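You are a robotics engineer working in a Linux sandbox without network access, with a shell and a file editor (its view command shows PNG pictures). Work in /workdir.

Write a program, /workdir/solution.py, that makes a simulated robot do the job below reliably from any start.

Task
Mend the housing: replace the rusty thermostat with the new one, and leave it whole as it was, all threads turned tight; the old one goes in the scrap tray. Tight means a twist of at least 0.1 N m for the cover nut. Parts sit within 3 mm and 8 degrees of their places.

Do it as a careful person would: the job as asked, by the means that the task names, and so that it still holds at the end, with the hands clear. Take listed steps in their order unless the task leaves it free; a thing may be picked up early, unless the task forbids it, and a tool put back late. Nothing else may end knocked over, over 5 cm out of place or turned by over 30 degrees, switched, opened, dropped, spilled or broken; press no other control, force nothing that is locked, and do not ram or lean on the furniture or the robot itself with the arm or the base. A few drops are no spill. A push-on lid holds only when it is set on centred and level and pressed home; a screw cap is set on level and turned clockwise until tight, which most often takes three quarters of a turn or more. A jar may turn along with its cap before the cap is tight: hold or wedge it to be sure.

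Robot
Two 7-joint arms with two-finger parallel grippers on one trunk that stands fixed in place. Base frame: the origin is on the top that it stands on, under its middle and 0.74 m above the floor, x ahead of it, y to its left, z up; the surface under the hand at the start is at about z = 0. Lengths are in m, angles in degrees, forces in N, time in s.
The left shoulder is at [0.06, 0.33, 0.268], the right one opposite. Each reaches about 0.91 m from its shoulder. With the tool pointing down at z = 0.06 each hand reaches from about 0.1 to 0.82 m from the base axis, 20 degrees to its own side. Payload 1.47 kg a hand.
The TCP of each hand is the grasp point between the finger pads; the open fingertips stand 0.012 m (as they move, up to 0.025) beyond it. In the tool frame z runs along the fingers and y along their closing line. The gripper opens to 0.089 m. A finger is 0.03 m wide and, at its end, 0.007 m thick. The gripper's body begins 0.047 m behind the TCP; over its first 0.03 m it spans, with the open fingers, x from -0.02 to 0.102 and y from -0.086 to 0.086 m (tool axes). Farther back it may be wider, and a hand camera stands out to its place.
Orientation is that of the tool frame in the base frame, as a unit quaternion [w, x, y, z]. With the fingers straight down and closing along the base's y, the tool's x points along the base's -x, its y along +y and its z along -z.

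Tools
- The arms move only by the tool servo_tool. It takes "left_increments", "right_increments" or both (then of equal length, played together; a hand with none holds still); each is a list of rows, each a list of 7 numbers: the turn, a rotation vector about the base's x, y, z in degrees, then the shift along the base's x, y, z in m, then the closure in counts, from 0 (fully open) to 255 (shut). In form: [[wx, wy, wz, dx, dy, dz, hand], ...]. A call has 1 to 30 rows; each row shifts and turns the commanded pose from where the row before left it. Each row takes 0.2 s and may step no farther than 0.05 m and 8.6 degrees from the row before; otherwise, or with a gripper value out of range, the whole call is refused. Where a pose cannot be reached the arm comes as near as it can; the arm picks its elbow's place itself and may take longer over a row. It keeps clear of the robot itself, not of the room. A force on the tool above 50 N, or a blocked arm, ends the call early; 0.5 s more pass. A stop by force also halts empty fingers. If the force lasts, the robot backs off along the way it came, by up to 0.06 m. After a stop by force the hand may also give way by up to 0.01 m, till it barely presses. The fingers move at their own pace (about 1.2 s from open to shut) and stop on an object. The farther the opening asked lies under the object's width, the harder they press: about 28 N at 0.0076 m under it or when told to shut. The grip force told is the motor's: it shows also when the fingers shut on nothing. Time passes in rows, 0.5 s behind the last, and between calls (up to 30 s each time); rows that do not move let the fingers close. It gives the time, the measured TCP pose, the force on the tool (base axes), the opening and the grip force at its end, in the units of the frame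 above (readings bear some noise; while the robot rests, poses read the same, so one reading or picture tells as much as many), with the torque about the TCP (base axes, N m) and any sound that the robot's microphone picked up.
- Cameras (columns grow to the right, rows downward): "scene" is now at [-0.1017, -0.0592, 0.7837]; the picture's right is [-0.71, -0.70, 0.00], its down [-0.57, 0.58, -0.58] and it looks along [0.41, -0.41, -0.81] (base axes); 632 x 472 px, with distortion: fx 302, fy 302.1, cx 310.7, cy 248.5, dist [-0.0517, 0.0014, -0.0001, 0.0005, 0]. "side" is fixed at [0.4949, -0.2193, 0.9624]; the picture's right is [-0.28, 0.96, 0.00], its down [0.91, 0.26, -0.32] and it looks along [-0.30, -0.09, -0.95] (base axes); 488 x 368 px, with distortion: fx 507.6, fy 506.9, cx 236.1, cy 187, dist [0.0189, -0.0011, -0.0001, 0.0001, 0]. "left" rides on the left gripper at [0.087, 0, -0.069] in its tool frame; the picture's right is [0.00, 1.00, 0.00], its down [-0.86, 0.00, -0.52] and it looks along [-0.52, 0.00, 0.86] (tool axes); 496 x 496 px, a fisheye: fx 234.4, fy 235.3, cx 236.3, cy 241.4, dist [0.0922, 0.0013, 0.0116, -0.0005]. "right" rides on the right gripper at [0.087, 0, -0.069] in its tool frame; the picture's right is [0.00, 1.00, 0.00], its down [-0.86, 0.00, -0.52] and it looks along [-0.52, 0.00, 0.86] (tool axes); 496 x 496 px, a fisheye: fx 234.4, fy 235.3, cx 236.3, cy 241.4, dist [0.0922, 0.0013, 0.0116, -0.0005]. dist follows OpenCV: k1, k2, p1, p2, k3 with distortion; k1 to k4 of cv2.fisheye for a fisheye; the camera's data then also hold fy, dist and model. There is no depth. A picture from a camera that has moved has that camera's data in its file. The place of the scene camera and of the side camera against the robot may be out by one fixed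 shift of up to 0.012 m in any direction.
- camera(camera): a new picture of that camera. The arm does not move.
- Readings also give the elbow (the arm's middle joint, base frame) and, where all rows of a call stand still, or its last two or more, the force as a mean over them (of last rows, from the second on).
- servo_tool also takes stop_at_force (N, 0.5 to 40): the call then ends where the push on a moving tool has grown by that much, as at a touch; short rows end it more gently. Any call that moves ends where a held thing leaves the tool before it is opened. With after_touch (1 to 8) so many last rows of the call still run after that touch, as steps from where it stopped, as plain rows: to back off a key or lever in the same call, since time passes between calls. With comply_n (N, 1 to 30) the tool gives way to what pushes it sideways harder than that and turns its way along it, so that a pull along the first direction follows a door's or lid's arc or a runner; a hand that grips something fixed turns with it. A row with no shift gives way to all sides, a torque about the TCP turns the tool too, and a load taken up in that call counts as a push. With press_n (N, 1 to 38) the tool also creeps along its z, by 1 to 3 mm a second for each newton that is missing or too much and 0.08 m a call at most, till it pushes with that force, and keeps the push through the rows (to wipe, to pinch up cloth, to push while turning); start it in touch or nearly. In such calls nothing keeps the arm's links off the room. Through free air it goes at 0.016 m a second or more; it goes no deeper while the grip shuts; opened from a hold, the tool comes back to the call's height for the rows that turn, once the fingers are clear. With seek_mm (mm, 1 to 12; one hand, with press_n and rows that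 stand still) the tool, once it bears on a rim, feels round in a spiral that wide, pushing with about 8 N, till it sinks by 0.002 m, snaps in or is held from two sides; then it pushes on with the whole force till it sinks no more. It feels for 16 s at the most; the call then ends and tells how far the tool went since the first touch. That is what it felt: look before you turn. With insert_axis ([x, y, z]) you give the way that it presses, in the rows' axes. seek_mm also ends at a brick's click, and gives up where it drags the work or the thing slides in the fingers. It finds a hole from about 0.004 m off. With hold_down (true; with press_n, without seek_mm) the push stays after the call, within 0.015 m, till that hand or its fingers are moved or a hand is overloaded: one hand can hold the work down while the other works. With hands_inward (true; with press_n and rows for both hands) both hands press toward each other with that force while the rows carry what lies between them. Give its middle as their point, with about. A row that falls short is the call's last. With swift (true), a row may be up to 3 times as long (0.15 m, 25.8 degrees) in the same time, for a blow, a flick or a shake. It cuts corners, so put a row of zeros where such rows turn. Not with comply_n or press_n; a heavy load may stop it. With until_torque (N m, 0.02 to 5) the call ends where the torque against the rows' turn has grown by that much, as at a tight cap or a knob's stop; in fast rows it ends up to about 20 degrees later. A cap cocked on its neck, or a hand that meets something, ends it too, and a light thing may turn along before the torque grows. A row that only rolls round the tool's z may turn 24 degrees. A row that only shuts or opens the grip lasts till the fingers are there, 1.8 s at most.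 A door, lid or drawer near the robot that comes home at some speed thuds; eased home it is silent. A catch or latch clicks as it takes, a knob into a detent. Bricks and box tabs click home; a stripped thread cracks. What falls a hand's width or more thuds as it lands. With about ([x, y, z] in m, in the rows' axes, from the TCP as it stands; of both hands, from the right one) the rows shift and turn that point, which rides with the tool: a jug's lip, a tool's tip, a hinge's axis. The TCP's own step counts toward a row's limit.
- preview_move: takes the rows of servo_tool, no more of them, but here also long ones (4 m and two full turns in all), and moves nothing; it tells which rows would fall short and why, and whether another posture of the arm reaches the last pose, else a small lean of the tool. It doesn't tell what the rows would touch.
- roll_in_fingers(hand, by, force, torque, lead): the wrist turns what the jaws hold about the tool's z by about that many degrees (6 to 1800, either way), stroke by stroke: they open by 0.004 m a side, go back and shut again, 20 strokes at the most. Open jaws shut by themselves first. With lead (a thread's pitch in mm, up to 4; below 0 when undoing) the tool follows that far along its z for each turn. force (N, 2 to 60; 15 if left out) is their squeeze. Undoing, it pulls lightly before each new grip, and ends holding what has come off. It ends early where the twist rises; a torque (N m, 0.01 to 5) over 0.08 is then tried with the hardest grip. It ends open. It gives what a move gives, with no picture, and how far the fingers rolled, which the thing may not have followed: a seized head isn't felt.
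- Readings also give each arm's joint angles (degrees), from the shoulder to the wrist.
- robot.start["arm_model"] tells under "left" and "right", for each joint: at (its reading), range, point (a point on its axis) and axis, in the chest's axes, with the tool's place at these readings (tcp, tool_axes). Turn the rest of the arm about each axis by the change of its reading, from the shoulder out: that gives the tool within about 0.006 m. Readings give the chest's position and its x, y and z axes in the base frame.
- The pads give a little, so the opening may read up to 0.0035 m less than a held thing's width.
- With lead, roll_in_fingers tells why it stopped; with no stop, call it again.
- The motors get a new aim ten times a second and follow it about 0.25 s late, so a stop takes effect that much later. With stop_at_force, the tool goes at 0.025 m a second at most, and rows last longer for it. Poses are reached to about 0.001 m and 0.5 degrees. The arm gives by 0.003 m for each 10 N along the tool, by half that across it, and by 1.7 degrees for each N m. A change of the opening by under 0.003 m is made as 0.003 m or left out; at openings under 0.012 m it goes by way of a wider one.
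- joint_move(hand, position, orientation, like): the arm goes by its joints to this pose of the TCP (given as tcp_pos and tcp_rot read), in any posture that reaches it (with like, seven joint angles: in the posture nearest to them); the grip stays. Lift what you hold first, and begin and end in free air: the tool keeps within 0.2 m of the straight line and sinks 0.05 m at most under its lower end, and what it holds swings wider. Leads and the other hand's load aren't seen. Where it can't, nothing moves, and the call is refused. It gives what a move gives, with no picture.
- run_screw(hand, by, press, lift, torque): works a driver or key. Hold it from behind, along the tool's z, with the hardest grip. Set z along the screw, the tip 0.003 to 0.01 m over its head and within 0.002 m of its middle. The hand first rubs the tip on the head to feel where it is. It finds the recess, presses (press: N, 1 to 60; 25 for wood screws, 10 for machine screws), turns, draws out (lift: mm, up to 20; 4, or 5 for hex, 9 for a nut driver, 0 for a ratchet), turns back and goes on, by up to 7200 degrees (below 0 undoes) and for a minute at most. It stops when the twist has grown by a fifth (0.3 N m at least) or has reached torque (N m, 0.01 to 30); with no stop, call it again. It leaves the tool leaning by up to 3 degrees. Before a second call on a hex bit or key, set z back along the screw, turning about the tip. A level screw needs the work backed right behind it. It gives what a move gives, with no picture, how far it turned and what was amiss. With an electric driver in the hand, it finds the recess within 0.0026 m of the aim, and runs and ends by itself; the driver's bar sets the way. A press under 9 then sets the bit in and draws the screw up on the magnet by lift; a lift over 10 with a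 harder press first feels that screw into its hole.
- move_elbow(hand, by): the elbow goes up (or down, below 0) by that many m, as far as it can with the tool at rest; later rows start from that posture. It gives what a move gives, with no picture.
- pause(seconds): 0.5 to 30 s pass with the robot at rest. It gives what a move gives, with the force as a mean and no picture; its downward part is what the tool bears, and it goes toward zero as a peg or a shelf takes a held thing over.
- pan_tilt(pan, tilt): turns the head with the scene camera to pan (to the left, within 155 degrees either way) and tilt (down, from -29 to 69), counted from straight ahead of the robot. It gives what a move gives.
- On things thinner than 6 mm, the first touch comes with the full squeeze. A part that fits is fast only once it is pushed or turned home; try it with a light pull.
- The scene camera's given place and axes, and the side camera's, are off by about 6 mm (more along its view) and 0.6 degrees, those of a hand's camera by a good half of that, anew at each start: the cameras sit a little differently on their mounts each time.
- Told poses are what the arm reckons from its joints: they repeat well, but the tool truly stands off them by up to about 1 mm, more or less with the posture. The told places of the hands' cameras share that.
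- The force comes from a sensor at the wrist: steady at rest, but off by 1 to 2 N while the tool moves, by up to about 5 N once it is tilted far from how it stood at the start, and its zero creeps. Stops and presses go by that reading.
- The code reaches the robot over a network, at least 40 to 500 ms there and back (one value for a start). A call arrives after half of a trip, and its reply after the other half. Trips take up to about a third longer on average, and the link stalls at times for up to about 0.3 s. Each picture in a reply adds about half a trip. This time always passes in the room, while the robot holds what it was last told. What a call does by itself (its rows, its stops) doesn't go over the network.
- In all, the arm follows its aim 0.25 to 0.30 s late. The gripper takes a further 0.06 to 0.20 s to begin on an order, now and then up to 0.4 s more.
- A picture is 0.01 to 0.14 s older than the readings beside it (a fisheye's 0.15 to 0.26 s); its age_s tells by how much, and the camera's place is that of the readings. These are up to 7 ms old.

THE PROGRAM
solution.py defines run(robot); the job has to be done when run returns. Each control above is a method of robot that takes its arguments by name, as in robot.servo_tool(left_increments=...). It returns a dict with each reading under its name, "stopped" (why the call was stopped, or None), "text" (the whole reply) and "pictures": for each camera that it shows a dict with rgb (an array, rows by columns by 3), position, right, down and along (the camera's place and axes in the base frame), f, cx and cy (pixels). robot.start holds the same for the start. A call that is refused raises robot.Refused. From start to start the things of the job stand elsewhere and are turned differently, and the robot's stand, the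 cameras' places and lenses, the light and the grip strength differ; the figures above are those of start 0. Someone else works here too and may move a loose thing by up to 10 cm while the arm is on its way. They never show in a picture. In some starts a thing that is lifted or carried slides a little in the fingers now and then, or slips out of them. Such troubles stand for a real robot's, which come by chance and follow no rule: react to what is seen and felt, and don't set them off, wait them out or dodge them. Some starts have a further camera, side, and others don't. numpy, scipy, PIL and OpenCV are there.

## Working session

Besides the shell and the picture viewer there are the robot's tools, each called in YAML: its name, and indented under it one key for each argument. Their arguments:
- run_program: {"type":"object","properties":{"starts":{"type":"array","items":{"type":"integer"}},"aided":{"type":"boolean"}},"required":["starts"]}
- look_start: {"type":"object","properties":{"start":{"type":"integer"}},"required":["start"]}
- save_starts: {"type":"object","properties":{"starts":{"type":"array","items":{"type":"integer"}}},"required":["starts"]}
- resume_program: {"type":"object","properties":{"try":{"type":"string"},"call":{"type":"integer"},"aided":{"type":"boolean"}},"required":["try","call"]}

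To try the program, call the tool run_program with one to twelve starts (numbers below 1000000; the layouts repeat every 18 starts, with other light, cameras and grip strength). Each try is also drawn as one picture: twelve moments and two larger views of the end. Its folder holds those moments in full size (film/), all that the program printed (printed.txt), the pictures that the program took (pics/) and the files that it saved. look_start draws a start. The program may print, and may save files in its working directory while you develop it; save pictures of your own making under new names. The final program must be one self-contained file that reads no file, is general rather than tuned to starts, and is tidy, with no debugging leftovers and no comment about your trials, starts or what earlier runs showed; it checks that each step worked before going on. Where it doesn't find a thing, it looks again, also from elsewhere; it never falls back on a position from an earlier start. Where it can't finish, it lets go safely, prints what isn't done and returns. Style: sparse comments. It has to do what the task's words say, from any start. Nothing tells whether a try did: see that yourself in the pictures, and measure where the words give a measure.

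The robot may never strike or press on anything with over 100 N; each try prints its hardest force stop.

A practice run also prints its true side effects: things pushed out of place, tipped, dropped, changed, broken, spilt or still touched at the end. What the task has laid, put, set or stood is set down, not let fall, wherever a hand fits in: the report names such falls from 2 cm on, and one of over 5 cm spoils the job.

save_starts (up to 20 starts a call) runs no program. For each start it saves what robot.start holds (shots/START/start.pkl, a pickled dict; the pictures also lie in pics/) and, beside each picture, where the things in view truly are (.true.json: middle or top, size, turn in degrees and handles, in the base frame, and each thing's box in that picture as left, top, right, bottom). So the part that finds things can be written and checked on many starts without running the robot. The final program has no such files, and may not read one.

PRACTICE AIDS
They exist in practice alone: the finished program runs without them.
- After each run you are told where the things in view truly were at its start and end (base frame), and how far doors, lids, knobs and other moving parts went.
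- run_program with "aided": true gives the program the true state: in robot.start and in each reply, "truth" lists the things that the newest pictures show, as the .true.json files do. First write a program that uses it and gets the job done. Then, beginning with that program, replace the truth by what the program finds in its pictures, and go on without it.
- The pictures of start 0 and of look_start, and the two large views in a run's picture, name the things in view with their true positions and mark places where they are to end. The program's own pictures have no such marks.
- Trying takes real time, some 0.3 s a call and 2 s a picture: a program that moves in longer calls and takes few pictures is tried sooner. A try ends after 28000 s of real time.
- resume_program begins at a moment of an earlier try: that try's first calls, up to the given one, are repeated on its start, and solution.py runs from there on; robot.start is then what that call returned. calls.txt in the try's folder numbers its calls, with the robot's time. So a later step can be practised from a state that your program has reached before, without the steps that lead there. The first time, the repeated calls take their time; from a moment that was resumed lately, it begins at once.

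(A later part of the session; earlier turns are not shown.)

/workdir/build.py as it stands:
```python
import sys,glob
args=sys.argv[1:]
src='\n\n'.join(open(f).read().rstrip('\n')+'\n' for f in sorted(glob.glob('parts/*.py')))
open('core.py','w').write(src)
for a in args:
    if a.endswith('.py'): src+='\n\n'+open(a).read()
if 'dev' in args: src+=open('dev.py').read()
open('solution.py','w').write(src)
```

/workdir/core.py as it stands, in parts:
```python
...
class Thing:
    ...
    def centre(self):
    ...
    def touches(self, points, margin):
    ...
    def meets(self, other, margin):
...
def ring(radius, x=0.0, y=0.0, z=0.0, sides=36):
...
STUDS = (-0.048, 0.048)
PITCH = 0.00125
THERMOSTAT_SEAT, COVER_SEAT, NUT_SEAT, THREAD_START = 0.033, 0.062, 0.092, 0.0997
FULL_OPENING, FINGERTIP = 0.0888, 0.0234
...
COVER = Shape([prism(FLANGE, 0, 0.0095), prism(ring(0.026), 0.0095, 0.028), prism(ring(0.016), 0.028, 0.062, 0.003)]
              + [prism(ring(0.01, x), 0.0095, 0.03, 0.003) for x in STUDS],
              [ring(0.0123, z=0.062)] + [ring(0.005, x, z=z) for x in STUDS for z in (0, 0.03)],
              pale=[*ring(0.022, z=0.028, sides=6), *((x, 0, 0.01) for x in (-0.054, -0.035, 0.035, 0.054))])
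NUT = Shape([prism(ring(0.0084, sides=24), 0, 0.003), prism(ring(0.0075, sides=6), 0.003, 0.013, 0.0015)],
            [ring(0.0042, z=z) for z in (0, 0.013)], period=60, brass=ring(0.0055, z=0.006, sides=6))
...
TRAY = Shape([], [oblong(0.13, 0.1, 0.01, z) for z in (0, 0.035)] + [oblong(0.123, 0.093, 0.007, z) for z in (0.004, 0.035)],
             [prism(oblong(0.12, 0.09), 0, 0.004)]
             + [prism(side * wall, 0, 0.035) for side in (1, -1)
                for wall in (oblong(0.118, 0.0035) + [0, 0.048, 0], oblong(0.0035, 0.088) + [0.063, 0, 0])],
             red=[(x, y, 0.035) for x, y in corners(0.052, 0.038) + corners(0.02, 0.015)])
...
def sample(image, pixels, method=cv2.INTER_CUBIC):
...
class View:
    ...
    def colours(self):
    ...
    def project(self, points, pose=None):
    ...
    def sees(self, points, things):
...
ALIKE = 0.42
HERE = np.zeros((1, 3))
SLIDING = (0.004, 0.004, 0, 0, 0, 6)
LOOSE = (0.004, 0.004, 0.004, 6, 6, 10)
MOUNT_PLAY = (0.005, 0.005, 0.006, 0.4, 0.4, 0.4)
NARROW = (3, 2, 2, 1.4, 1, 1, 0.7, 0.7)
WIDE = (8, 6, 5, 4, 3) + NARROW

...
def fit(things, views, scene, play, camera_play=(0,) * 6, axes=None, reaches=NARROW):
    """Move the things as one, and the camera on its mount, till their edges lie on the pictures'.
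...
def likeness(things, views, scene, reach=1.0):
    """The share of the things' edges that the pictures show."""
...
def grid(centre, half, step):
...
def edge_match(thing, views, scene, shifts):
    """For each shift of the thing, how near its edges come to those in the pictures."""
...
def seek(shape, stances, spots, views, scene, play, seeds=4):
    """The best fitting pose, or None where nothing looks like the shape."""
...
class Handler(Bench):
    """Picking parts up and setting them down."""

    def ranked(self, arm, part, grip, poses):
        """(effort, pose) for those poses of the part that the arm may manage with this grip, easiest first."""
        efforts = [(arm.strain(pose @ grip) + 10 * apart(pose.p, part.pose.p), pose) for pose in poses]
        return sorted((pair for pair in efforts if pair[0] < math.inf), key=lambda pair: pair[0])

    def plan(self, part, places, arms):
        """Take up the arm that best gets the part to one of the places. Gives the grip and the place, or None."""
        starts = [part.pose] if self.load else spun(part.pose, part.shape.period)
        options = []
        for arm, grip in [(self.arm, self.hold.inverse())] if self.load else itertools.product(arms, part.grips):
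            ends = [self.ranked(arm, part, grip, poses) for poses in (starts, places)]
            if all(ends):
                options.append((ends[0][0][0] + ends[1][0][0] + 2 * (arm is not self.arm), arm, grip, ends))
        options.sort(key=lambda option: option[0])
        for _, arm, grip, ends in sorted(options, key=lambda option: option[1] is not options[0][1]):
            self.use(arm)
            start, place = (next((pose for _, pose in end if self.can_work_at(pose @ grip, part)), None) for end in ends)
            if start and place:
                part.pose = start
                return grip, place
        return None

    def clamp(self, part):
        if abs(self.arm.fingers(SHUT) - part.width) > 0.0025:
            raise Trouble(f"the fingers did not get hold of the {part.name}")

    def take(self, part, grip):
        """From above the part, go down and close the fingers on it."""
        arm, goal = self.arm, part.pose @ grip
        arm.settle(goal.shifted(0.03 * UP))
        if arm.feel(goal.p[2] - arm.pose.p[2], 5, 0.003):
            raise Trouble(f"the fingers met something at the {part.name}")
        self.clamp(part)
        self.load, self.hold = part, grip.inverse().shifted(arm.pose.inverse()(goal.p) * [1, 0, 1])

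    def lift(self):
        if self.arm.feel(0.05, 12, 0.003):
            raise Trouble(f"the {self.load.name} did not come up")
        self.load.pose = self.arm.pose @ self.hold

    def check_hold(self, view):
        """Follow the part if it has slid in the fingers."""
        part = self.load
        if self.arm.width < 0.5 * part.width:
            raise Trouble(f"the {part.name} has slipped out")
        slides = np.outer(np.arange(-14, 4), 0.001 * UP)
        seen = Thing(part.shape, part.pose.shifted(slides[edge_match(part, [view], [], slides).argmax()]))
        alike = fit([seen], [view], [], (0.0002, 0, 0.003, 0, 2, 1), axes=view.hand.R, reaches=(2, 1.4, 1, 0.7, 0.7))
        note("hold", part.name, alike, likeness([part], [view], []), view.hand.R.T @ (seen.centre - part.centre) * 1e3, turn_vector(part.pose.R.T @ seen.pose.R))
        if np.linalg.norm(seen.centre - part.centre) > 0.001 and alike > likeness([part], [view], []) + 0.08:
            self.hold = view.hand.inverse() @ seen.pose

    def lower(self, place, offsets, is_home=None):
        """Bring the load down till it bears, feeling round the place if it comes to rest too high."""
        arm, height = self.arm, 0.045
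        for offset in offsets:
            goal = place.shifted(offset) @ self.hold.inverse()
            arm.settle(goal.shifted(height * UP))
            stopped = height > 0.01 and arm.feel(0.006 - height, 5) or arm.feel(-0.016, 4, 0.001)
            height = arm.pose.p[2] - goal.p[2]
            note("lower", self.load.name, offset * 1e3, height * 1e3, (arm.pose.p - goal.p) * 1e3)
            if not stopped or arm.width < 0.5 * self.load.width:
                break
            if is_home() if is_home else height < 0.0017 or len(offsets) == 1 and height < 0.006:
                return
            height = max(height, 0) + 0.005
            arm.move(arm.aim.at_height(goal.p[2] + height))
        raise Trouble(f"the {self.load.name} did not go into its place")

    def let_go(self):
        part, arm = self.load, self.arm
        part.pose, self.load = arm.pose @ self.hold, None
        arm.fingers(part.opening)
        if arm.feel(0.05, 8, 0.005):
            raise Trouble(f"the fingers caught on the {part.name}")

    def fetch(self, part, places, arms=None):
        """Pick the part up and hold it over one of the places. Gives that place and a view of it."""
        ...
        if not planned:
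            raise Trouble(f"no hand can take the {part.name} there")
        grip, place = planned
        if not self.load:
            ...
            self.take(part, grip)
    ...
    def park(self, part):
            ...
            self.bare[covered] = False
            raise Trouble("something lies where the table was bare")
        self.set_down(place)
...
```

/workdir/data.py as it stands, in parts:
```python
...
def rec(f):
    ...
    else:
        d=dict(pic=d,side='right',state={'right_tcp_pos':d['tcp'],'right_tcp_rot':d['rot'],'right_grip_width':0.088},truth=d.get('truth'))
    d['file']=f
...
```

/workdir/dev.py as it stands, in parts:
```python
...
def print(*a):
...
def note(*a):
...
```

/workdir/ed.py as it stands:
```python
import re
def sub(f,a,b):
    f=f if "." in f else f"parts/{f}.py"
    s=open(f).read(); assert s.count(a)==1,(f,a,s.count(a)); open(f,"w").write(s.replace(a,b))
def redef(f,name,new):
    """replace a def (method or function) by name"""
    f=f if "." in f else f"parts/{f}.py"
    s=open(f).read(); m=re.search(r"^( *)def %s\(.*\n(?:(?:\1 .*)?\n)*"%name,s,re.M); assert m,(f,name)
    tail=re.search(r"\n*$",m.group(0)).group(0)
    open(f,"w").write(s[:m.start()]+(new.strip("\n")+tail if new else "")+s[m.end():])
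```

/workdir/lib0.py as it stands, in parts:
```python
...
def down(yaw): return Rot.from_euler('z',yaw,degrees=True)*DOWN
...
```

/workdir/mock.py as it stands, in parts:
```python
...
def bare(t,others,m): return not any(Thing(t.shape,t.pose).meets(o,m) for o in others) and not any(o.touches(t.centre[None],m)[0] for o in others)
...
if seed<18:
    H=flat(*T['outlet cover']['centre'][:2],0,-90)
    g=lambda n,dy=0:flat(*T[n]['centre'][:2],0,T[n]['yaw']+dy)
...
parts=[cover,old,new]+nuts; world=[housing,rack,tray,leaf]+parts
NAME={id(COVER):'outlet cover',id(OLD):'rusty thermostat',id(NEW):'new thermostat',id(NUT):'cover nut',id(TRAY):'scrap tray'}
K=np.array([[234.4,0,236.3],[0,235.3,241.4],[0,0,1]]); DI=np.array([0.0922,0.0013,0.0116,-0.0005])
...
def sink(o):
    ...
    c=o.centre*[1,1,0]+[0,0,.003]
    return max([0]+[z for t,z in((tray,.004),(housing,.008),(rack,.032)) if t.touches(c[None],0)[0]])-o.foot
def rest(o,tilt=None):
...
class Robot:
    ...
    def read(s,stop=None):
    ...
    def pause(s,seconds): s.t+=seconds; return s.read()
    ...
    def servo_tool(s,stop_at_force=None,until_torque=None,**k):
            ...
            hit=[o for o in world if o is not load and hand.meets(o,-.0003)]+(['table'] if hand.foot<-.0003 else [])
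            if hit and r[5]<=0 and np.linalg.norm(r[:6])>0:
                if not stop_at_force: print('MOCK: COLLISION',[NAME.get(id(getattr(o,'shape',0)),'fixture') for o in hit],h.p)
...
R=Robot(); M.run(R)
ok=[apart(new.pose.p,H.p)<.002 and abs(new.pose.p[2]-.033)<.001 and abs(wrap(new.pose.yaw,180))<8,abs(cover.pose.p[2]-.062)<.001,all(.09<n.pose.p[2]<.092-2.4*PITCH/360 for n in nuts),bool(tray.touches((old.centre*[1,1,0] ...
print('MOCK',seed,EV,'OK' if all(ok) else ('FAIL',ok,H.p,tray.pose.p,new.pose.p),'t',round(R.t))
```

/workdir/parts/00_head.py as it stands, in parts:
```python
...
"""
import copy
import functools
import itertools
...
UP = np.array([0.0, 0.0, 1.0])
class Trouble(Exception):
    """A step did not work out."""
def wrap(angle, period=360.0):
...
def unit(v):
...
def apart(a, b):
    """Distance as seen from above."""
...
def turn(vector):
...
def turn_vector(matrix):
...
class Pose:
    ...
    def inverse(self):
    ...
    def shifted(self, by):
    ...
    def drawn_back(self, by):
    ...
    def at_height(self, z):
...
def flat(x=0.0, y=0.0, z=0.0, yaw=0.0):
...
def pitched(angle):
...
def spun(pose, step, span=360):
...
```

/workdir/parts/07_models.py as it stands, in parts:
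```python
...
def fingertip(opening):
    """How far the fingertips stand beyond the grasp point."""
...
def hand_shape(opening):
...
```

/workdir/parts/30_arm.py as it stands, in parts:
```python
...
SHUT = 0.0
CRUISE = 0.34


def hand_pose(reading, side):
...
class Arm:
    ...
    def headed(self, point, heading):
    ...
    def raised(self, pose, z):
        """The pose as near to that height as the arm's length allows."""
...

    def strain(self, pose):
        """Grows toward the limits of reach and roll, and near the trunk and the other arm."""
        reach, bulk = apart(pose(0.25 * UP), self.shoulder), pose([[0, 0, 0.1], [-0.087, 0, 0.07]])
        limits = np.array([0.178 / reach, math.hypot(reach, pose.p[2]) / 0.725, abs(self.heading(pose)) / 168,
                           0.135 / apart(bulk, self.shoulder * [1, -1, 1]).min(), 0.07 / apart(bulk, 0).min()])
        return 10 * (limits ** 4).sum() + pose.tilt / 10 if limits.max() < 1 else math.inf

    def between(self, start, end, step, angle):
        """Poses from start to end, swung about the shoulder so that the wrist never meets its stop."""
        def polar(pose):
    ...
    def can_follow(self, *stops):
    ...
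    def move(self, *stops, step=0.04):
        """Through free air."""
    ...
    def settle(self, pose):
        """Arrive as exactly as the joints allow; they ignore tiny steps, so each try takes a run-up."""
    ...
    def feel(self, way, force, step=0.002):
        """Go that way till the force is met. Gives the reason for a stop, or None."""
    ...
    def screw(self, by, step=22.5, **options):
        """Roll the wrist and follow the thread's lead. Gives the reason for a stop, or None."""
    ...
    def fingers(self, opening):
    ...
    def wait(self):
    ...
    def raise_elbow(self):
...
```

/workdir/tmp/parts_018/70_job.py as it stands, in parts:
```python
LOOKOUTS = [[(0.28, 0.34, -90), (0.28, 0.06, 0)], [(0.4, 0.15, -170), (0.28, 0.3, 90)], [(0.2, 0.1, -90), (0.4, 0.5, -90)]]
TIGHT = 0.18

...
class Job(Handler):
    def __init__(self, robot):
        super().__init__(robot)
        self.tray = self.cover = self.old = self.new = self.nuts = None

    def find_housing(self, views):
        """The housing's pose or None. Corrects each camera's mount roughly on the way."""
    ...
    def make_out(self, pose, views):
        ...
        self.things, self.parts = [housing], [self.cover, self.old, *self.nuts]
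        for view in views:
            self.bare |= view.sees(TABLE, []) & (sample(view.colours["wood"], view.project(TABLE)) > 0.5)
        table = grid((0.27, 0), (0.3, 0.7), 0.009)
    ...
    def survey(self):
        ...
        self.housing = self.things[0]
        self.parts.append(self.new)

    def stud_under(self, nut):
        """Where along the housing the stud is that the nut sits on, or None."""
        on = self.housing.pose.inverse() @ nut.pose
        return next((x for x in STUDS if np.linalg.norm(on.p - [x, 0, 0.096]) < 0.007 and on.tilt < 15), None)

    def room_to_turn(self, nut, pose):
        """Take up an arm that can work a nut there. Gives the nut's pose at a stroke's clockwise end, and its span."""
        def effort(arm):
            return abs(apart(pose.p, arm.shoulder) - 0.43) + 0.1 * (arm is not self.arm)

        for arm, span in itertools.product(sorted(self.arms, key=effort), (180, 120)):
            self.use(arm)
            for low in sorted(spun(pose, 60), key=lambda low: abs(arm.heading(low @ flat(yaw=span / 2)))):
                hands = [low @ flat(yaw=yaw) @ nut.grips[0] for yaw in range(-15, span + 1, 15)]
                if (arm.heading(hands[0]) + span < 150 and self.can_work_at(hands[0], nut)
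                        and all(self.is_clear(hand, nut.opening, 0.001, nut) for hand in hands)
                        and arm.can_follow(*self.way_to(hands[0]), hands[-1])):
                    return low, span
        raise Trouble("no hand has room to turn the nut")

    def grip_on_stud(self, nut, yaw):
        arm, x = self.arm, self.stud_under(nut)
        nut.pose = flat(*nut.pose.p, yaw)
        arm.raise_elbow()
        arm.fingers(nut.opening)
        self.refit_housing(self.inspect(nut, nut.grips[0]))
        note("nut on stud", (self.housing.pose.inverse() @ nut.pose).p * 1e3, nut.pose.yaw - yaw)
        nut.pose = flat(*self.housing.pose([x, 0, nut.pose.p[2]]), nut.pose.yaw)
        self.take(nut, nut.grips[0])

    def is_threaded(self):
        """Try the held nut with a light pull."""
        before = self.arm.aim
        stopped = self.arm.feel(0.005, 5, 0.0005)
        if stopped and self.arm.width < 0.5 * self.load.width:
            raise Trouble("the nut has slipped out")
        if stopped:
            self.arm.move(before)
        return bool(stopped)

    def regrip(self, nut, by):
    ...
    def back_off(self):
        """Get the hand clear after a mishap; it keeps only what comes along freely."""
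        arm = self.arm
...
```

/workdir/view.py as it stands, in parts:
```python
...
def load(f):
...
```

```bash
cd /workdir && cat > parts/40_parts.py <<'E'
class Grip(Pose):
    """A hand pose in a part's frame, given by its fingertips, and the part's width between the fingers."""

    def __init__(self, tips, width):
        super().__init__(tips(fingertip(width) * UP), tips.R)
        self.width, self.opening = width, width + 0.011


def grips_from_above(z, width, yaws=(0,), leans=(0,)):
    return [Grip(flat(z=z + 0.015 * abs(math.sin(math.radians(lean))), yaw=yaw) @ pitched(lean), width)
            for lean, yaw in itertools.product(leans, yaws)]


def grips_all_round(z, width, depth, step=15):
    ways = itertools.product(range(0, 360, step), range(0, 181, 15), (0, -0.009, 0.009), (0, 180))
    return [Grip(flat(z=z, yaw=yaw) @ pitched(pitch) @ flat(x, 0, -depth, flip), width) for yaw, pitch, x, flip in ways]


class Part(Thing):
    """A loose part. It is steady while its height and tilt are known, and home once it is where it is to end.

    Its waists are where it can be gripped when it lies askew.
    """

    def __init__(self, name, shape, pose, steady=True):
        super().__init__(shape, pose)
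        self.name, self.steady = name, steady
        self.home = self.lost = False
        self.trip = []
        if shape is NUT:
            self.grips = grips_from_above(0.0045, 0.013)
            self.waists = [(0.0015, 0.0168, 0.005)]
        elif shape is COVER:
            self.grips = grips_from_above(0.032, 0.032, yaws=range(0, 360, 30))
            self.waists = [(0.052, 0.032, 0.012), (0.005, 0.07, 0.012, 180)]
        else:
            self.grips = grips_from_above(0.0355, 0.012, leans=(0, -12, 12, -24, 24))
            self.waists = [(0.028, 0.0535, 0.01), (0.01, 0.031, 0.008), (0.042, 0.012, 0.007, 180)]

    def twins(self):
        """The poses that count as its present one; the cover has to stay the same way round."""
        return [self.pose] if self.shape is COVER else spun(self.pose, self.shape.period)

    def tipped_back(self, tilt):
        """The part on the table at the origin, with its tilt brought down to that."""
        pose = Pose(R=turn(unit(self.pose.lean) * min(0, tilt - self.pose.tilt)) @ self.pose.R)
        thing = Thing(self.shape, pose)
        return pose.shifted(-np.array([*thing.centre[:2], thing.foot]))
E
cat > parts/50_bench.py <<'E'
TABLE = grid((0.26, 0), (0.3, 0.75), 0.005)
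MIDDLE = np.array([0.28, 0.0, 0.0])
HOVER = 0.05


class Bench:
    """What is known of the table, and how to move and look over it."""

    def __init__(self, robot):
        self.arms = [Arm(robot, side) for side in ("left", "right")]
        self.arm = self.arms[-1]
        self.things, self.parts, self.housing = [], [], None
        self.load = self.grip = self.hold = None

    def around(self, *things):
        return [thing for thing in self.things + self.parts if thing not in things]

    def assembly(self):
        return [self.housing] + [part for part in self.parts if part is not self.load and part.steady
                                 and apart(part.pose.p, self.housing.pose.p) < 0.055 and part.pose.p[2] > 0.02]

    def is_clear(self, pose, opening, margin, part=None):
        """Whether the hand has room there: with its load, which may sag, or else at work on the part."""
        movers = [Thing(hand_shape(round(opening, 3)), pose)]
        if self.load and not part:
            movers += [Thing(self.load.shape, pose.shifted(-sag * UP) @ self.hold) for sag in (0, 0.012)]
        return all(mover.foot > 0.0005 and not any(mover.meets(thing, margin) for thing in self.around(part, self.load))
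                   for mover in movers)

    def way_to(self, goal, *onward):
        """Up, across and down, as low as is safe; failing that, by the middle, where the wrist turns freely."""
        arm, start = self.arm, self.arm.aim
        lowest = max(start.p[2], goal.p[2])
        for headings in ([], [arm.heading(start), arm.heading(goal)]):
            ways = ([arm.raised(start, z), *(arm.headed(MIDDLE + z * UP, heading) for heading in headings),
                     arm.raised(goal, z), goal] for z in np.arange(lowest, max(lowest, CRUISE) + 0.03, 0.025))
            clear = (way for way in ways if all(self.is_clear(pose, arm.width, 0.01)
                                                for leg in itertools.pairwise(way[:-1])
                                                for pose in arm.between(*leg, 0.015, 10)))
            for way in itertools.islice(clear, 0, 4, 3):
                if arm.can_follow(*way, *onward):
                    return way
        return None

    def go(self, goal):
        way = self.way_to(goal)
        if not way:
            raise Trouble(f"the {self.arm.side} hand finds no way")
        self.arm.move(*way, step=0.025 if self.load else 0.04)

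    def use(self, arm):
        if arm is not self.arm:
            self.go(self.arm.rest)
            self.arm = arm
        if self.housing and not arm.calibrated:
            self.calibrate()

    def look(self):
        view = self.arm.look()
        if self.load:
            self.load.pose = view.hand @ self.hold
        return view

    def look_from(self, poses):
        """Views from those of the poses that the hand can take."""
        for pose in poses:
            way = self.arm.strain(pose) < math.inf and self.is_clear(pose, self.arm.width, 0.01) and self.way_to(pose)
            if way:
                self.arm.move(*way)
                yield self.look()

    def look_round(self, point, z, headings=(-100, 0, 100)):
        """Views of a point from several sides, from farther off where the hand can't get over it."""
        if not self.load:
            self.arm.fingers(FULL_OPENING)
        views, order = [], -1 if self.arm.heading(self.arm.aim) > 0 else 1
        for rise, back, heading in itertools.product((0, 0.08), (0, 0.08, 0.16), (*headings, 150, 50, -50, -150)):
            pose = self.arm.headed(np.array([*point[:2], z + rise]), order * heading) @ flat(-back)
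            if len(views) < len(headings) and all(abs(wrap(pose.yaw - view.hand.yaw)) > 45 for view in views):
                views += self.look_from([pose])
        return views

    def calibrate(self):
        """Find how the camera sits on its hand from views all round the housing."""
        views = self.look_round(self.housing.pose.p, 0.16, (-110, 0, 110))
        if len(views) > 1:
            things = self.assembly()
            if fit(things, views, self.around(*things), SLIDING, MOUNT_PLAY, reaches=WIDE) < ALIKE:
                raise Trouble("the housing does not look as it should")
            self.arm.mount = views[0].mount
        self.arm.calibrated = True

    def refit_housing(self, views):
        things = self.assembly()
        fit(things, views, self.around(*things), (0.0005, 0.0005, 0, 0, 0, 0.3), reaches=FINE)
E
cat > parts/55_finder.py <<'E'
class Finder(Bench):
    """Keeping track of the loose parts."""

    def __init__(self, robot):
        super().__init__(robot)
        self.first_views = []
        self.bare = np.zeros(len(TABLE), bool)

    def locate(self, part, views):
        """Refine the part's pose; it has to show in the last view."""
        period, scene = part.shape.period, self.around(part)
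        stances = spun(part.pose @ flat(yaw=-period / 2), 15, period) if part.pose.tilt < 30 else [part.pose]
        pose = seek(part.shape, stances, HERE, views, scene, SLIDING if part.steady else LOOSE)
        if not pose or likeness([Thing(part.shape, pose)], views[-1:], scene) < 0.8 * ALIKE:
            raise Trouble(f"the {part.name} is not where it was")
        part.pose = pose
        ledge = min(LEDGES, key=lambda z: abs(z - pose.p[2]))
        if not part.steady and pose.tilt < 5 and abs(ledge - pose.p[2]) < 0.002:
            part.pose, part.steady = flat(*part.centre[:2], ledge, pose.yaw), True
            fit([part], views, scene, SLIDING)

    def inspect(self, part, grip):
        """Look at the part, from two sides unless it is steady, ending in line with the grip."""
        poised = (part.pose @ grip).drawn_back(HOVER)
        aside = [flat(*part.centre[:2], part.centre[2] + 0.1, poised.yaw + swing) for swing in (-70, 70)]
        aside.sort(key=lambda pose: abs(self.arm.heading(pose) - self.arm.heading(self.arm.aim)))
        aside += [pose @ flat(x, 0, z) for x, z in ((0, 0.08), (-0.08, 0.04)) for pose in aside]
        views = [] if part.steady else list(itertools.islice(self.look_from(aside), 1))
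        self.go(poised)
        views.append(self.look())
        self.locate(part, views)
        return views

    def search(self, part):
        """Look for a part that has fallen or been moved, from more and more places."""
        spots = grid(part.centre, 0.25, 0.004)
        for z in (0.19, 0.28):
            views = self.look_round(part.centre, z)
            for stances, where in ((spun(part.pose, 15, part.shape.period), HERE),
                                   (spun(Pose(), 15, part.shape.period), spots)):
                pose = views and seek(part.shape, stances, where, views, self.around(part), LOOSE)
                if pose:
                    part.pose, part.steady, part.lost = pose, False, False
                    return
        raise Trouble(f"the {part.name} is nowhere to be seen")

    def free_spots(self, part, near, gap=0.015):
        """Places on the bare table with room round the part, nearest first."""
        taken = np.vstack([TABLE[~self.bare]] + [thing.pose(thing.shape.points) for thing in self.around(part)])
        spots = grid((0.26, 0), (0.24, 0.66), 0.03)
        room = KDTree(taken[:, :2]).query(spots[:, :2])[0]
        spots = sorted(spots[room > max(0.025, part.shape.radius) + gap], key=lambda spot: apart(spot, near))
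        return [pose for spot in spots[:30] for pose in spun(Pose(spot), 30)]
E
cat > parts/60_handler.py <<'E'
FEELING_ROUND = [np.zeros(3), *ring(0.001, sides=6), *ring(0.002, sides=8)]


class Handler(Finder):
    """Picking parts up and setting them down."""

    def has_room(self, part, grip, pose):
        return all(self.is_clear((pose @ grip).drawn_back(by), grip.opening, 0.002, part) for by in (0, HOVER))

    def workable(self, part, grip, poses):
        """The first of the part's poses at which the hand can get to the grip, or None."""
        roomy = itertools.islice((pose for pose in poses if self.has_room(part, grip, pose)), 20)
        return next((pose for pose in roomy if self.way_to((pose @ grip).drawn_back(HOVER), pose @ grip)), None)

    def plan(self, part, grips, places, arms):
        """Take up the arm that best gets the part to one of the places. Gives the grip and the place, or None."""
        def ranked(arm, grip, poses):
            efforts = {pose: arm.strain(pose @ grip) + 10 * apart(pose.p, part.pose.p) for pose in poses}
            poses = sorted((pose for pose in poses if efforts[pose] < math.inf), key=efforts.get)
            return min(efforts.values(), default=math.inf), poses

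        options = []
        for arm, grip in [(self.arm, self.grip)] if self.load else itertools.product(arms, grips):
            effort, starts = ranked(arm, grip, [part.pose] if self.load else part.twins())
            more, ends = ranked(arm, grip, places if starts else [])
            if ends:
                options.append((effort + more + 2 * (arm is not self.arm), arm, grip, starts, ends))
        options.sort(key=lambda option: option[0])
        for _, arm, grip, starts, ends in sorted(options, key=lambda option: option[1] is not options[0][1]):
            self.use(arm)
            start = part.pose if self.load else self.workable(part, grip, starts)
            place = start and self.workable(part, grip, ends)
            if place:
                part.pose = start
                return grip, place
        return None

    def is_holding(self):
        return self.arm.width > 0.5 * self.grip.width

    def clamp(self, part):
        if abs(self.arm.fingers(SHUT) - self.grip.width) > 0.003:
            raise Trouble(f"the fingers did not get hold of the {part.name}")
        self.load = part

    def approach(self, part, grip):
        self.arm.raise_elbow()
        self.arm.fingers(grip.opening)
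        return self.inspect(part, grip)

    def take(self, part, grip):
        """Go in along the fingers and close them on the part."""
        arm, goal = self.arm, part.pose @ grip
        axis = goal.R[:, 2]
        arm.settle(goal.drawn_back(0.03))
        arm.feel(axis * (axis @ (goal.p - arm.pose.p)), 5, 0.003)
        if axis @ (arm.pose.p - goal.p) > 0.0025:
            raise Trouble(f"the fingers met something at the {part.name}")
        self.grip, part.home = grip, False
        self.clamp(part)
        self.hold = grip.inverse().shifted(arm.pose.inverse()(goal.p) * [1, 0, 1])

    def lift(self):
        if self.arm.feel(HOVER * UP, 12, 0.003):
            raise Trouble(f"the {self.load.name} did not come up")
        self.load.pose = self.arm.pose @ self.hold

    def check_hold(self, view):
        """Follow the part if it has slid in the fingers. Gives how far."""
        part, scene = self.load, self.around(self.load)
        if not self.is_holding():
            raise Trouble(f"the {part.name} has slipped out")
        slides = np.outer(np.arange(-28, 1), 0.001 * UP)
        seen = Thing(part.shape, part.pose.shifted(slides[edge_match(part, [view], scene, slides).argmax()]))
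        alike = fit([seen], [view], scene, (0.0005, 0, 0.003, 0, 3, 3), axes=view.hand.R, reaches=FINE)
        slid = part.centre[2] - seen.centre[2]
        note("hold", part.name, alike, likeness([part], [view], scene), view.hand.R.T @ (seen.centre - part.centre) * 1e3, turn_vector(part.pose.R.T @ seen.pose.R))
        if slid < 0.0015 or alike < likeness([part], [view], scene) + 0.08:
            return 0.0
        part.pose, self.hold = seen.pose, view.hand.inverse() @ seen.pose
        return slid

    def lower(self, place, offsets=HERE, is_home=None):
        """Bring the load down till it bears, feeling round the place if it comes to rest too high."""
        arm, part, height = self.arm, self.load, min(0.045, self.load.pose.p[2] - place.p[2])
        for offset in offsets:
            goal = place.shifted(offset) @ self.hold.inverse()
            arm.settle(goal.shifted(height * UP))
            stopped = height > 0.01 and arm.feel((0.006 - height) * UP, 5) or arm.feel(-0.02 * UP, 4, 0.001)
            height = arm.pose.p[2] - goal.p[2]
            note("lower", part.name, offset * 1e3, height * 1e3, (arm.pose.p - goal.p) * 1e3)
            if not stopped or not self.is_holding():
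                break
            if is_home() if is_home else height < (0.0017 if len(offsets) > 1 else 0.008):
                return
            height = max(height, 0) + 0.005
            arm.move(arm.aim.at_height(goal.p[2] + height))
            height -= self.check_hold(self.look())
        raise Trouble(f"the {part.name} did not go into its place")

    def let_go(self):
        part, arm = self.load, self.arm
        part.pose, self.load = arm.pose @ self.hold, None
        arm.fingers(self.grip.opening)
        if arm.feel(HOVER * arm.aim.R[:, 2], 8, 0.005):
            raise Trouble(f"the fingers caught on the {part.name}")

    def carry(self, part, grip, place):
        """Pick the part up and hold it over the place. Gives a view of it there."""
        if not self.load:
            self.approach(part, grip)
            part.trip = [part.pose, place]
            self.take(part, grip)
            self.lift()
            if self.check_hold(self.look()) > 0.007:
                self.lower(part.trip[0], FEELING_ROUND[:7])
                self.let_go()
                raise Trouble(f"the {part.name} was sliding out of the fingers")
        self.go((place @ self.hold.inverse()).shifted(HOVER * UP))
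        view = self.look()
        self.check_hold(view)
        return view

    def rescue(self, part):
        """Take a part that lies awkwardly however it can be had, and set it down in the open, more upright."""
        def is_fit(grip):
            hand = Thing(hand_shape(round(grip.width + 0.003, 3)), part.pose @ grip)
            return hand.pose.tilt < STEEPEST and not hand.meets(part, 0) and self.has_room(part, grip, part.pose)

        grips = [grip for waist in part.waists for grip in grips_all_round(*waist) if is_fit(grip)]
        spots = self.free_spots(part, self.housing.pose.p, 0.035)
        for tilt, gap in ((0, 0), (20, 0), (20, 0.012), (65, 0), (120, 0), (180, 0)):
            stance = part.tipped_back(tilt).shifted(gap * UP)
            leans = {grip: max((pose @ grip).tilt for pose in (part.pose, stance)) for grip in grips
                     if Thing(hand_shape(round(grip.width, 3)), stance @ grip).foot > 0.001}
            planned = self.plan(part, sorted(leans, key=leans.get)[:24], [spot @ stance for spot in spots], self.arms)
            note("rescue", part.name, part.pose.tilt, tilt, gap, len(grips), len(leans), planned and (planned[0].width, round((part.pose @ planned[0]).tilt), round((planned[1] @ planned[0]).tilt)))
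            if planned:
                self.carry(part, *planned)
                self.lower(planned[1])
                self.let_go()
                return self.search(part)
        raise Trouble(f"no hand can get at the {part.name}")

    def fetch(self, part, places, arms=None):
        """Bring the part over one of the places. Gives that place and a view of it."""
        for _ in range(4):
            planned = self.plan(part, part.grips, places, arms or self.arms)
            if planned:
                return planned[1], self.carry(part, *planned)
            if self.load:
                break
            self.rescue(part)
        raise Trouble(f"no hand can take the {part.name} there")

    def set_down(self, place, offsets=HERE):
        part = self.load
        self.lower(place, offsets)
        self.let_go()
        part.pose, part.steady = place, True
        view = self.look()
        self.locate(part, [view])
        return view

    def park(self, part):
        place, view = self.fetch(part, self.free_spots(part, part.pose.p))
        cells = np.flatnonzero(apart(TABLE, place.p) < part.shape.radius + 0.01)
        cells = cells[view.sees(TABLE[cells], self.around())]
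        covered = cells[sample(view.colours["wood"], view.project(TABLE[cells])) < 0.3]
        note("park", len(covered), len(cells))
        if len(covered) > 3 + 0.15 * len(cells):
            self.bare[covered] = False
            raise Trouble("something lies where the table was bare")
        self.set_down(place)

    def back_off(self, part):
        """Get the hand clear after a mishap; it keeps only what comes along freely."""
        arm = self.arm
        arm.wait()
        if self.load:
            stuck = not self.is_holding() or arm.feel(0.02 * UP, 8)
            self.load.pose = arm.pose @ self.hold
            if not stuck:
                return
            self.load = None
        part.lost, part.steady = True, False
        if arm.opening == SHUT:
            arm.fingers(max(arm.width + 0.011, self.grip.opening))
        if arm.aim.p[2] < 0.17:
            arm.feel(HOVER * arm.aim.R[:, 2], 10, 0.005)
E
python3 - <<'E'
from ed import *
sub('20_fit','''NARROW = (3, 2, 2, 1.4, 1, 1, 0.7, 0.7)
''','''FINE = (2, 1.4, 1, 0.7, 0.7)
NARROW = (3, 2, 2, 1.4, 1, 1, 0.7, 0.7)
''')
sub('30_arm','CRUISE = 0.34\n','CRUISE = 0.34\nSTEEPEST = 62\n')
redef('30_arm','strain','''
    def strain(self, pose):
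        """Grows toward the limits of reach, roll and lean, and near the trunk and the other arm."""
        reach, bulk = apart(pose(0.25 * UP), self.shoulder), pose([[0, 0, 0.1], [-0.087, 0, 0.07]])
        limits = np.array([0.178 / reach, math.hypot(reach, pose.p[2]) / 0.725, abs(self.heading(pose)) / 168,
                           pose.tilt / STEEPEST, 0.135 / apart(bulk, self.shoulder * [1, -1, 1]).min(),
                           0.07 / apart(bulk, 0).min()])
        return 10 * (limits ** 4).sum() + pose.tilt / 10 if limits.max() < 1 else math.inf
''')
s=open('parts/70_job.py').read()
a=s.index('    def stud_under')
s=s[:a]+'''    def stud_under(self, nut):
        """Where along the housing the stud is that the nut sits on, or None."""
        on = self.housing.pose.inverse() @ nut.pose
        return next((x for x in STUDS if np.linalg.norm(on.p - [x, 0, 0.096]) < 0.007 and on.tilt < 15), None)

    def room_to_turn(self, nut, pose):
        """Take up an arm that can work a nut there. Gives the nut's pose at a stroke's clockwise end, and its span."""
        def effort(arm):
            return abs(apart(pose.p, arm.shoulder) - 0.43) + 0.1 * (arm is not self.arm)

        grip = nut.grips[0]
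        for arm, span in itertools.product(sorted(self.arms, key=effort), (180, 120)):
            self.use(arm)
            for low in sorted(spun(pose, 60), key=lambda low: abs(arm.heading(low @ flat(yaw=span / 2)))):
                hands = [low @ flat(yaw=yaw) @ grip for yaw in range(-15, span + 1, 15)]
                if (arm.heading(hands[0]) + span < 150 and arm.strain(hands[0]) < math.inf
                        and all(self.is_clear(hand, grip.opening, 0.001, nut) for hand in hands)
                        and self.way_to(hands[0].drawn_back(HOVER), hands[0], hands[-1])):
                    return low, span
        raise Trouble("no hand has room to turn the nut")

    def grip_on_stud(self, nut, yaw):
        x = self.stud_under(nut)
        nut.pose = flat(*nut.pose.p, yaw)
        self.refit_housing(self.approach(nut, nut.grips[0]))
        note("nut on stud", (self.housing.pose.inverse() @ nut.pose).p * 1e3, nut.pose.yaw - yaw)
        nut.pose = flat(*self.housing.pose([x, 0, nut.pose.p[2]]), nut.pose.yaw)
        nut.trip = [nut.pose.at_height(THREAD_START)]
        self.take(nut, nut.grips[0])

    def is_threaded(self):
        """Try the held nut with a light pull."""
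        before = self.arm.aim
        stopped = self.arm.feel(0.005 * UP, 5, 0.0005)
        if not self.is_holding():
            raise Trouble("the nut has slipped out")
        if stopped:
            self.arm.move(before)
        return bool(stopped)

    def regrip(self, nut, by):
        self.load = None
        self.arm.fingers(self.grip.opening)
        if self.arm.screw(by):
            raise Trouble("the hand met something while turning back")
        self.clamp(nut)

    def take_off_nut(self, nut):
        if self.stud_under(nut) is not None:
            low, span = self.room_to_turn(nut, flat(*nut.pose.p, nut.pose.yaw))
            self.grip_on_stud(nut, low.yaw)
            while True:
                if self.arm.screw(span) or nut.pose.p[2] > THREAD_START + 0.003:
                    raise Trouble("the nut does not come off")
                nut.pose = nut.pose @ flat(z=PITCH * span / 360)
                if nut.pose.p[2] > THREAD_START - 0.0004 and not self.is_threaded():
                    break
                self.regrip(nut, -span)
            self.lift()
        self.park(nut)

    def start_nut(self, nut, x):
        """Set the nut on the stud and turn it till the thread has caught."""
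        def catches():
            self.arm.screw(-span)
            if self.is_threaded():
                return True
            self.arm.screw(span)
            return False

        low, span = self.room_to_turn(nut, self.housing.pose @ flat(x, 0, THREAD_START, 30))
        place, view = self.fetch(nut, [low @ flat(yaw=span)], [self.arm])
        self.refit_housing([view])
        place = flat(*self.housing.pose([x, 0, THREAD_START]), place.yaw)
        self.lower(place, FEELING_ROUND[:7], catches)
        self.let_go()
        nut.pose, nut.steady = place @ flat(z=-PITCH * span / 360), True

    def tighten(self, nut):
        low, span = self.room_to_turn(nut, flat(*nut.pose.p, nut.pose.yaw))
        arm, seat = self.arm, flat(self.stud_under(nut), 0, NUT_SEAT)
        self.grip_on_stud(nut, low.yaw + span)
        slack = [arm.twist]
        while not arm.screw(-span, 22.5 if nut.pose.p[2] > NUT_SEAT + PITCH else 8, until_torque=0.08):
            nut.pose = nut.pose @ flat(z=-PITCH * span / 360)
            if nut.pose.p[2] < NUT_SEAT - 2 * PITCH:
                raise Trouble("the nut does not come tight")
            self.regrip(nut, span)
            slack.append(arm.twist)
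        twists = [0.0]
        while len(twists) < 9 and min(twists[-2:]) < TIGHT:
            arm.screw(-2)
            twists.append(arm.twist - np.median(slack))
        note("tight", np.array(twists), np.array(slack), nut.pose.p[2] * 1e3)
        self.let_go()
        nut.pose, nut.steady = flat(*nut.pose.p[:2], NUT_SEAT, nut.pose.yaw), True
        if np.mean(twists[-2:]) < 0.7 * TIGHT:
            raise Trouble("the nut does not come tight")
        self.check_seated(nut, seat, self.look())

    def put_on_nut(self, nut):
        if self.stud_under(nut) is None:
            taken = [self.stud_under(other) for other in self.nuts]
            self.start_nut(nut, next(x for x in STUDS if x not in taken))
        self.tighten(nut)

    def check_seated(self, part, seat, view):
        self.refit_housing([view])
        self.locate(part, [view])
        off = (self.housing.pose @ seat).inverse() @ part.pose
        note("seated", part.name, off.p * 1e3, off.yaw)
        if np.linalg.norm(off.p) > 0.002 or part.shape is not NUT and abs(wrap(off.yaw, 180)) > 5:
            raise Trouble(f"the {part.name} does not sit right")
        part.home = True

    def seat(self, part):
        seat = self.seats[part]
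        place, view = self.fetch(part, spun(self.housing.pose @ seat, 360 if part is self.cover else 180))
        self.refit_housing([view])
        self.check_seated(part, seat, self.set_down(Pose(self.housing.pose(seat.p), place.R), FEELING_ROUND))

    def note_seat(self, old):
        """The new thermostat is to sit as the old one does."""
        views = self.look_round(old.centre, 0.14, (-50, 50))
        self.refit_housing(views)
        self.locate(old, views)
        self.seats[self.new] = flat(z=THERMOSTAT_SEAT, yaw=old.pose.yaw - self.housing.pose.yaw)

    def is_scrapped(self, old):
        x, y, _ = self.tray.pose.inverse()(old.centre)
        return abs(x) < 0.05 and abs(y) < 0.035 and old.foot < 0.012

    def find_tray(self, views):
        """Gives how far the tray has moved."""
        tray, scene, before = self.tray, self.around(self.tray), self.tray.pose
        if fit([tray], views, scene, SLIDING) > ALIKE:
            return apart(tray.pose.p, before.p)
        tray.pose = before
        pose = seek(TRAY, spun(Pose(), 10, 180), grid(before.p, 0.15, 0.01), self.look_round(before.p, 0.26), scene, SLIDING)
        if not pose:
            raise Trouble("the scrap tray is nowhere to be seen")
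        tray.pose = pose
        return math.inf

    def scrap(self, old):
        if self.new not in self.seats:
            self.note_seat(old)
        if not self.is_scrapped(old):
            for _ in range(3):
                place, view = self.fetch(old, spun(self.tray.pose @ flat(z=TRAY_FLOOR), 30))
                if self.find_tray([view]) < 0.01:
                    self.find_tray([self.set_down(place)])
                    break
        if self.load or not self.is_scrapped(old):
            raise Trouble("the rusty thermostat is not in the tray")
        old.home = True

    def is_in_the_way(self, part):
        return apart(part.centre, self.housing.pose.p) < 0.06 + part.shape.radius

    def to_do(self):
        """The steps that are left, in their order."""
        if self.load:
            yield f"set the {self.load.name} down", self.park, self.load
        yield from ((f"find the {part.name}", self.search, part) for part in self.parts if part.lost)
        if not self.new.home:
            yield from (("take a nut off", self.take_off_nut, nut) for nut in self.nuts if self.is_in_the_way(nut))
            if self.is_in_the_way(self.cover):
                yield "take the cover off", self.park, self.cover
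        steps = [("put the rusty thermostat in the scrap tray", self.scrap, self.old),
                 ("seat the new thermostat", self.seat, self.new), ("put the cover back on", self.seat, self.cover),
                 *(("put a nut back on and turn it tight", self.put_on_nut, nut) for nut in self.nuts)]
        yield from ((name, step, part) for name, step, part in steps if not part.home)

    def work(self):
        self.survey()
        tries = collections.Counter()
        while left := list(self.to_do()):
            name, step, part = left[0]
            note("STEP", name)
            tries[name, part] += 1
            if tries[name, part] > 6:
                raise Trouble(f"could not {name}")
            try:
                step(part)
            except Trouble as trouble:
                note("TROUBLE", trouble)
                print(f"Trying to {name}: {trouble}")
                self.back_off(part)

    def withdraw(self):
        """Set down whatever is still held and take the hand away."""
        if self.load:
            self.arm.feel(-self.arm.pose.p[2] * UP, 4)
            self.let_go()
        self.go(self.arm.rest)


def run(robot):
    job = Job(robot)
    for stage in (job.work, job.withdraw):
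        try:
            stage()
        except Trouble as trouble:
            print("Stopped:", trouble)
    left = [name for name, _, _ in job.to_do()] if job.housing else ["the whole job"]
    print("Not done: " + "; ".join(left) if left else "The thermostat is replaced and the housing is closed tight.")
'''
s=s.replace('TIGHT = 0.18','TIGHT = 0.2')
s=s.replace('''self.nuts = None
''','''self.nuts = None
        self.seats = {}
''')
s=s.replace('''        self.parts.append(self.new)
''','''        self.parts.append(self.new)
        self.seats[self.cover] = flat(z=COVER_SEAT)
''')
s=s.replace('''        for view in views:
            self.bare |=''','''        self.first_views = views
        for view in views:
            self.bare |=''')
open('parts/70_job.py','w').write(s)
sub('00_head','import copy\n','import collections\nimport copy\n')
sub('mock.py',"if t.touches(c[None],0)[0]])","if t.touches(c[None],0)[0]])")
sub('mock.py',"bool(tray.touches((old.centre*[1,1,0]+.01*UP)[None],-.01)[0])","bool(tray.touches((old.centre*[1,1,0]+.002*UP)[None],0)[0])")
sub('mock.py',"if hit and r[5]<=0 and","if hit and r[5]<=1e-9 and")
E
python3 build.py dev && (python3 mock.py 1 & python3 mock.py 14; wait)
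```

```text
Traceback (most recent call last):
  File "/workdir/mock.py", line 8, in <module>
    import solution as M
  File "/workdir/solution.py", line 1312, in <module>
    _locate = Bench.locate
              ^^^^^^^^^^^^
AttributeError: type object 'Bench' has no attribute 'locate'
Traceback (most recent call last):
  File "/workdir/mock.py", line 8, in <module>
    import solution as M
  File "/workdir/solution.py", line 1312, in <module>
    _locate = Bench.locate
              ^^^^^^^^^^^^
AttributeError: type object 'Bench' has no attribute 'locate'
```

```bash
cd /workdir && sed -i 's/Bench.locate/Finder.locate/g' dev.py && python3 build.py dev && (python3 mock.py 1 & python3 mock.py 14; wait); (python3 mock.py 3 drop5:0 & python3 mock.py 9 slide3 slide4 move2; wait)
```

```text
The thermostat is replaced and the housing is closed tight.
MOCK 1 [] OK t 723
The thermostat is replaced and the housing is closed tight.
MOCK 14 [] OK t 842
Trying to seat the new thermostat: the held thing left the tool
The thermostat is replaced and the housing is closed tight.
MOCK 3 ['drop5:0'] OK t 765Traceback (most recent call last):
  File "/workdir/mock.py", line 17, in <module>
    tray=Thing(TRAY,g('scrap tray')); leaf=Thing(LEAFLET,g('thermostat housing leaflet')); new=Thing(NEW,g('new thermostat',90).at_height(max(0,T['new thermostat']['foot_top_z'][0])))
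                    ~^^^^^^^^^^^^^^
  File "/workdir/mock.py", line 16, in <lambda>
    g=lambda n,dy=0:flat(*T[n]['centre'][:2],0,T[n]['yaw']+dy)
                          ~^^^
KeyError: 'scrap tray'
```

```bash
cd /workdir && cat > exp_drop.py <<'E'
def run(robot):
    job = Job(robot)
    job.survey()
    rng = np.random.default_rng(int(abs(robot.start["right_tcp_pos"][1]) * 1e4))
    names = {"nut": "cover nut", "cover": "outlet cover"}

    def drop(part):
        arm = job.arm
        for _ in range(200):
            xy = job.housing.pose.p + rng.normal(0, 0.07, 3) + [-0.01, -0.02, 0]
            if part is job.cover and apart(xy, job.housing.pose.p) < 0.04:
                continue
            pose = Pose(xy, turn([*rng.normal(0, 10, 2), 0]) @ arm.headed(xy, rng.uniform(-60, 60)).R).at_height(rng.uniform(0.11, 0.21))
            if arm.strain(pose) < math.inf and job.is_clear(pose, FULL_OPENING, 0.01) and job.way_to(pose):
                break
        job.go(pose)
        job.load = None
        arm.fingers(FULL_OPENING)
        robot.pause(seconds=3)
        part.pose, part.steady = flat(*pose.p[:2], 0.03), False
        n0 = robot.n
        job.look_round(pose.p, 0.2)
        n1 = robot.n
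        ts = [t for t in robot.truth if t["name"] == names.get(part.name, part.name) and (part.shape is not NUT or
              all(np.linalg.norm(o.centre - t["centre"]) > 0.004 for o in job.nuts if o is not part))]
        if not ts:
            note("CASE-UNSEEN", part.name, n0, n1)
            part.pose = flat(2, 2)
            return
        t = min(ts, key=lambda t: apart(t["centre"], pose.p))
        part.pose = Pose(t["centre"] - part.shape.centre)
        job.look_round(part.centre, max(0.14, part.centre[2] + part.shape.radius + 0.07))
        note("CASE", repr((part.name, n0, n1, robot.n, t["centre"], t["yaw"], t["tilt"], pose.p.round(3).tolist())))

    job.park = drop
    for nut in job.nuts:
        job.take_off_nut(nut)
    for part in (job.cover, job.old, job.new):
        try:
            planned = job.plan(part, part.grips, [part.pose], job.arms)
            if planned:
                job.approach(part, planned[0])
                job.take(part, planned[0])
                job.lift()
                job.check_hold(job.look())
                drop(part)
            else:
                note("no plan", part.name)
        except Trouble as trouble:
            note("TROUBLE", trouble)
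            job.back_off(part)
            if job.load:
                job.let_go()
E
python3 build.py exp_drop.py dev && cat > tmp/mockexp.sh <<'E'
python3 mock.py $1 2>&1 | tail -5; grep -E "CASE|TROUBLE|no plan" tmp/mock$1/log.txt
E
bash tmp/mockexp.sh 1
```

```text
MOCK: let fall cover nut 0.127424446944664
MOCK: let fall outlet cover 0.055964509145420574
MOCK: let fall rusty thermostat 0.12809627516765054
MOCK: let fall new thermostat 0.1361144702368582
MOCK 1 [] ('FAIL', [np.False_, np.False_, False, False], array([ 0.26, -0.02,  0.  ]), array([ 0.21, -0.23,  0.  ]), array([ 0.17, -0.07,  0.  ])) t 518
>> CASE ('nut', 117, 130, 143, [0.2834, -0.0891, 0.0145], 10, 0, [0.281, -0.086, 0.171])
>> CASE ('nut', 224, 237, 250, [0.1758, 0.0624, 0.0065], 14, 0, [0.179, 0.062, 0.156])
>> CASE ('cover', 270, 283, 296, [0.251, -0.1882, 0.035], -38, 0, [0.258, -0.186, 0.124])
>> CASE ('rusty thermostat', 316, 329, 342, [0.3053, -0.0423, 0.032], 83, 0, [0.311, -0.038, 0.197])
>> CASE ('new thermostat', 383, 396, 409, [0.1726, -0.075, 0.024], -105, 0, [0.17, -0.079, 0.196])
```

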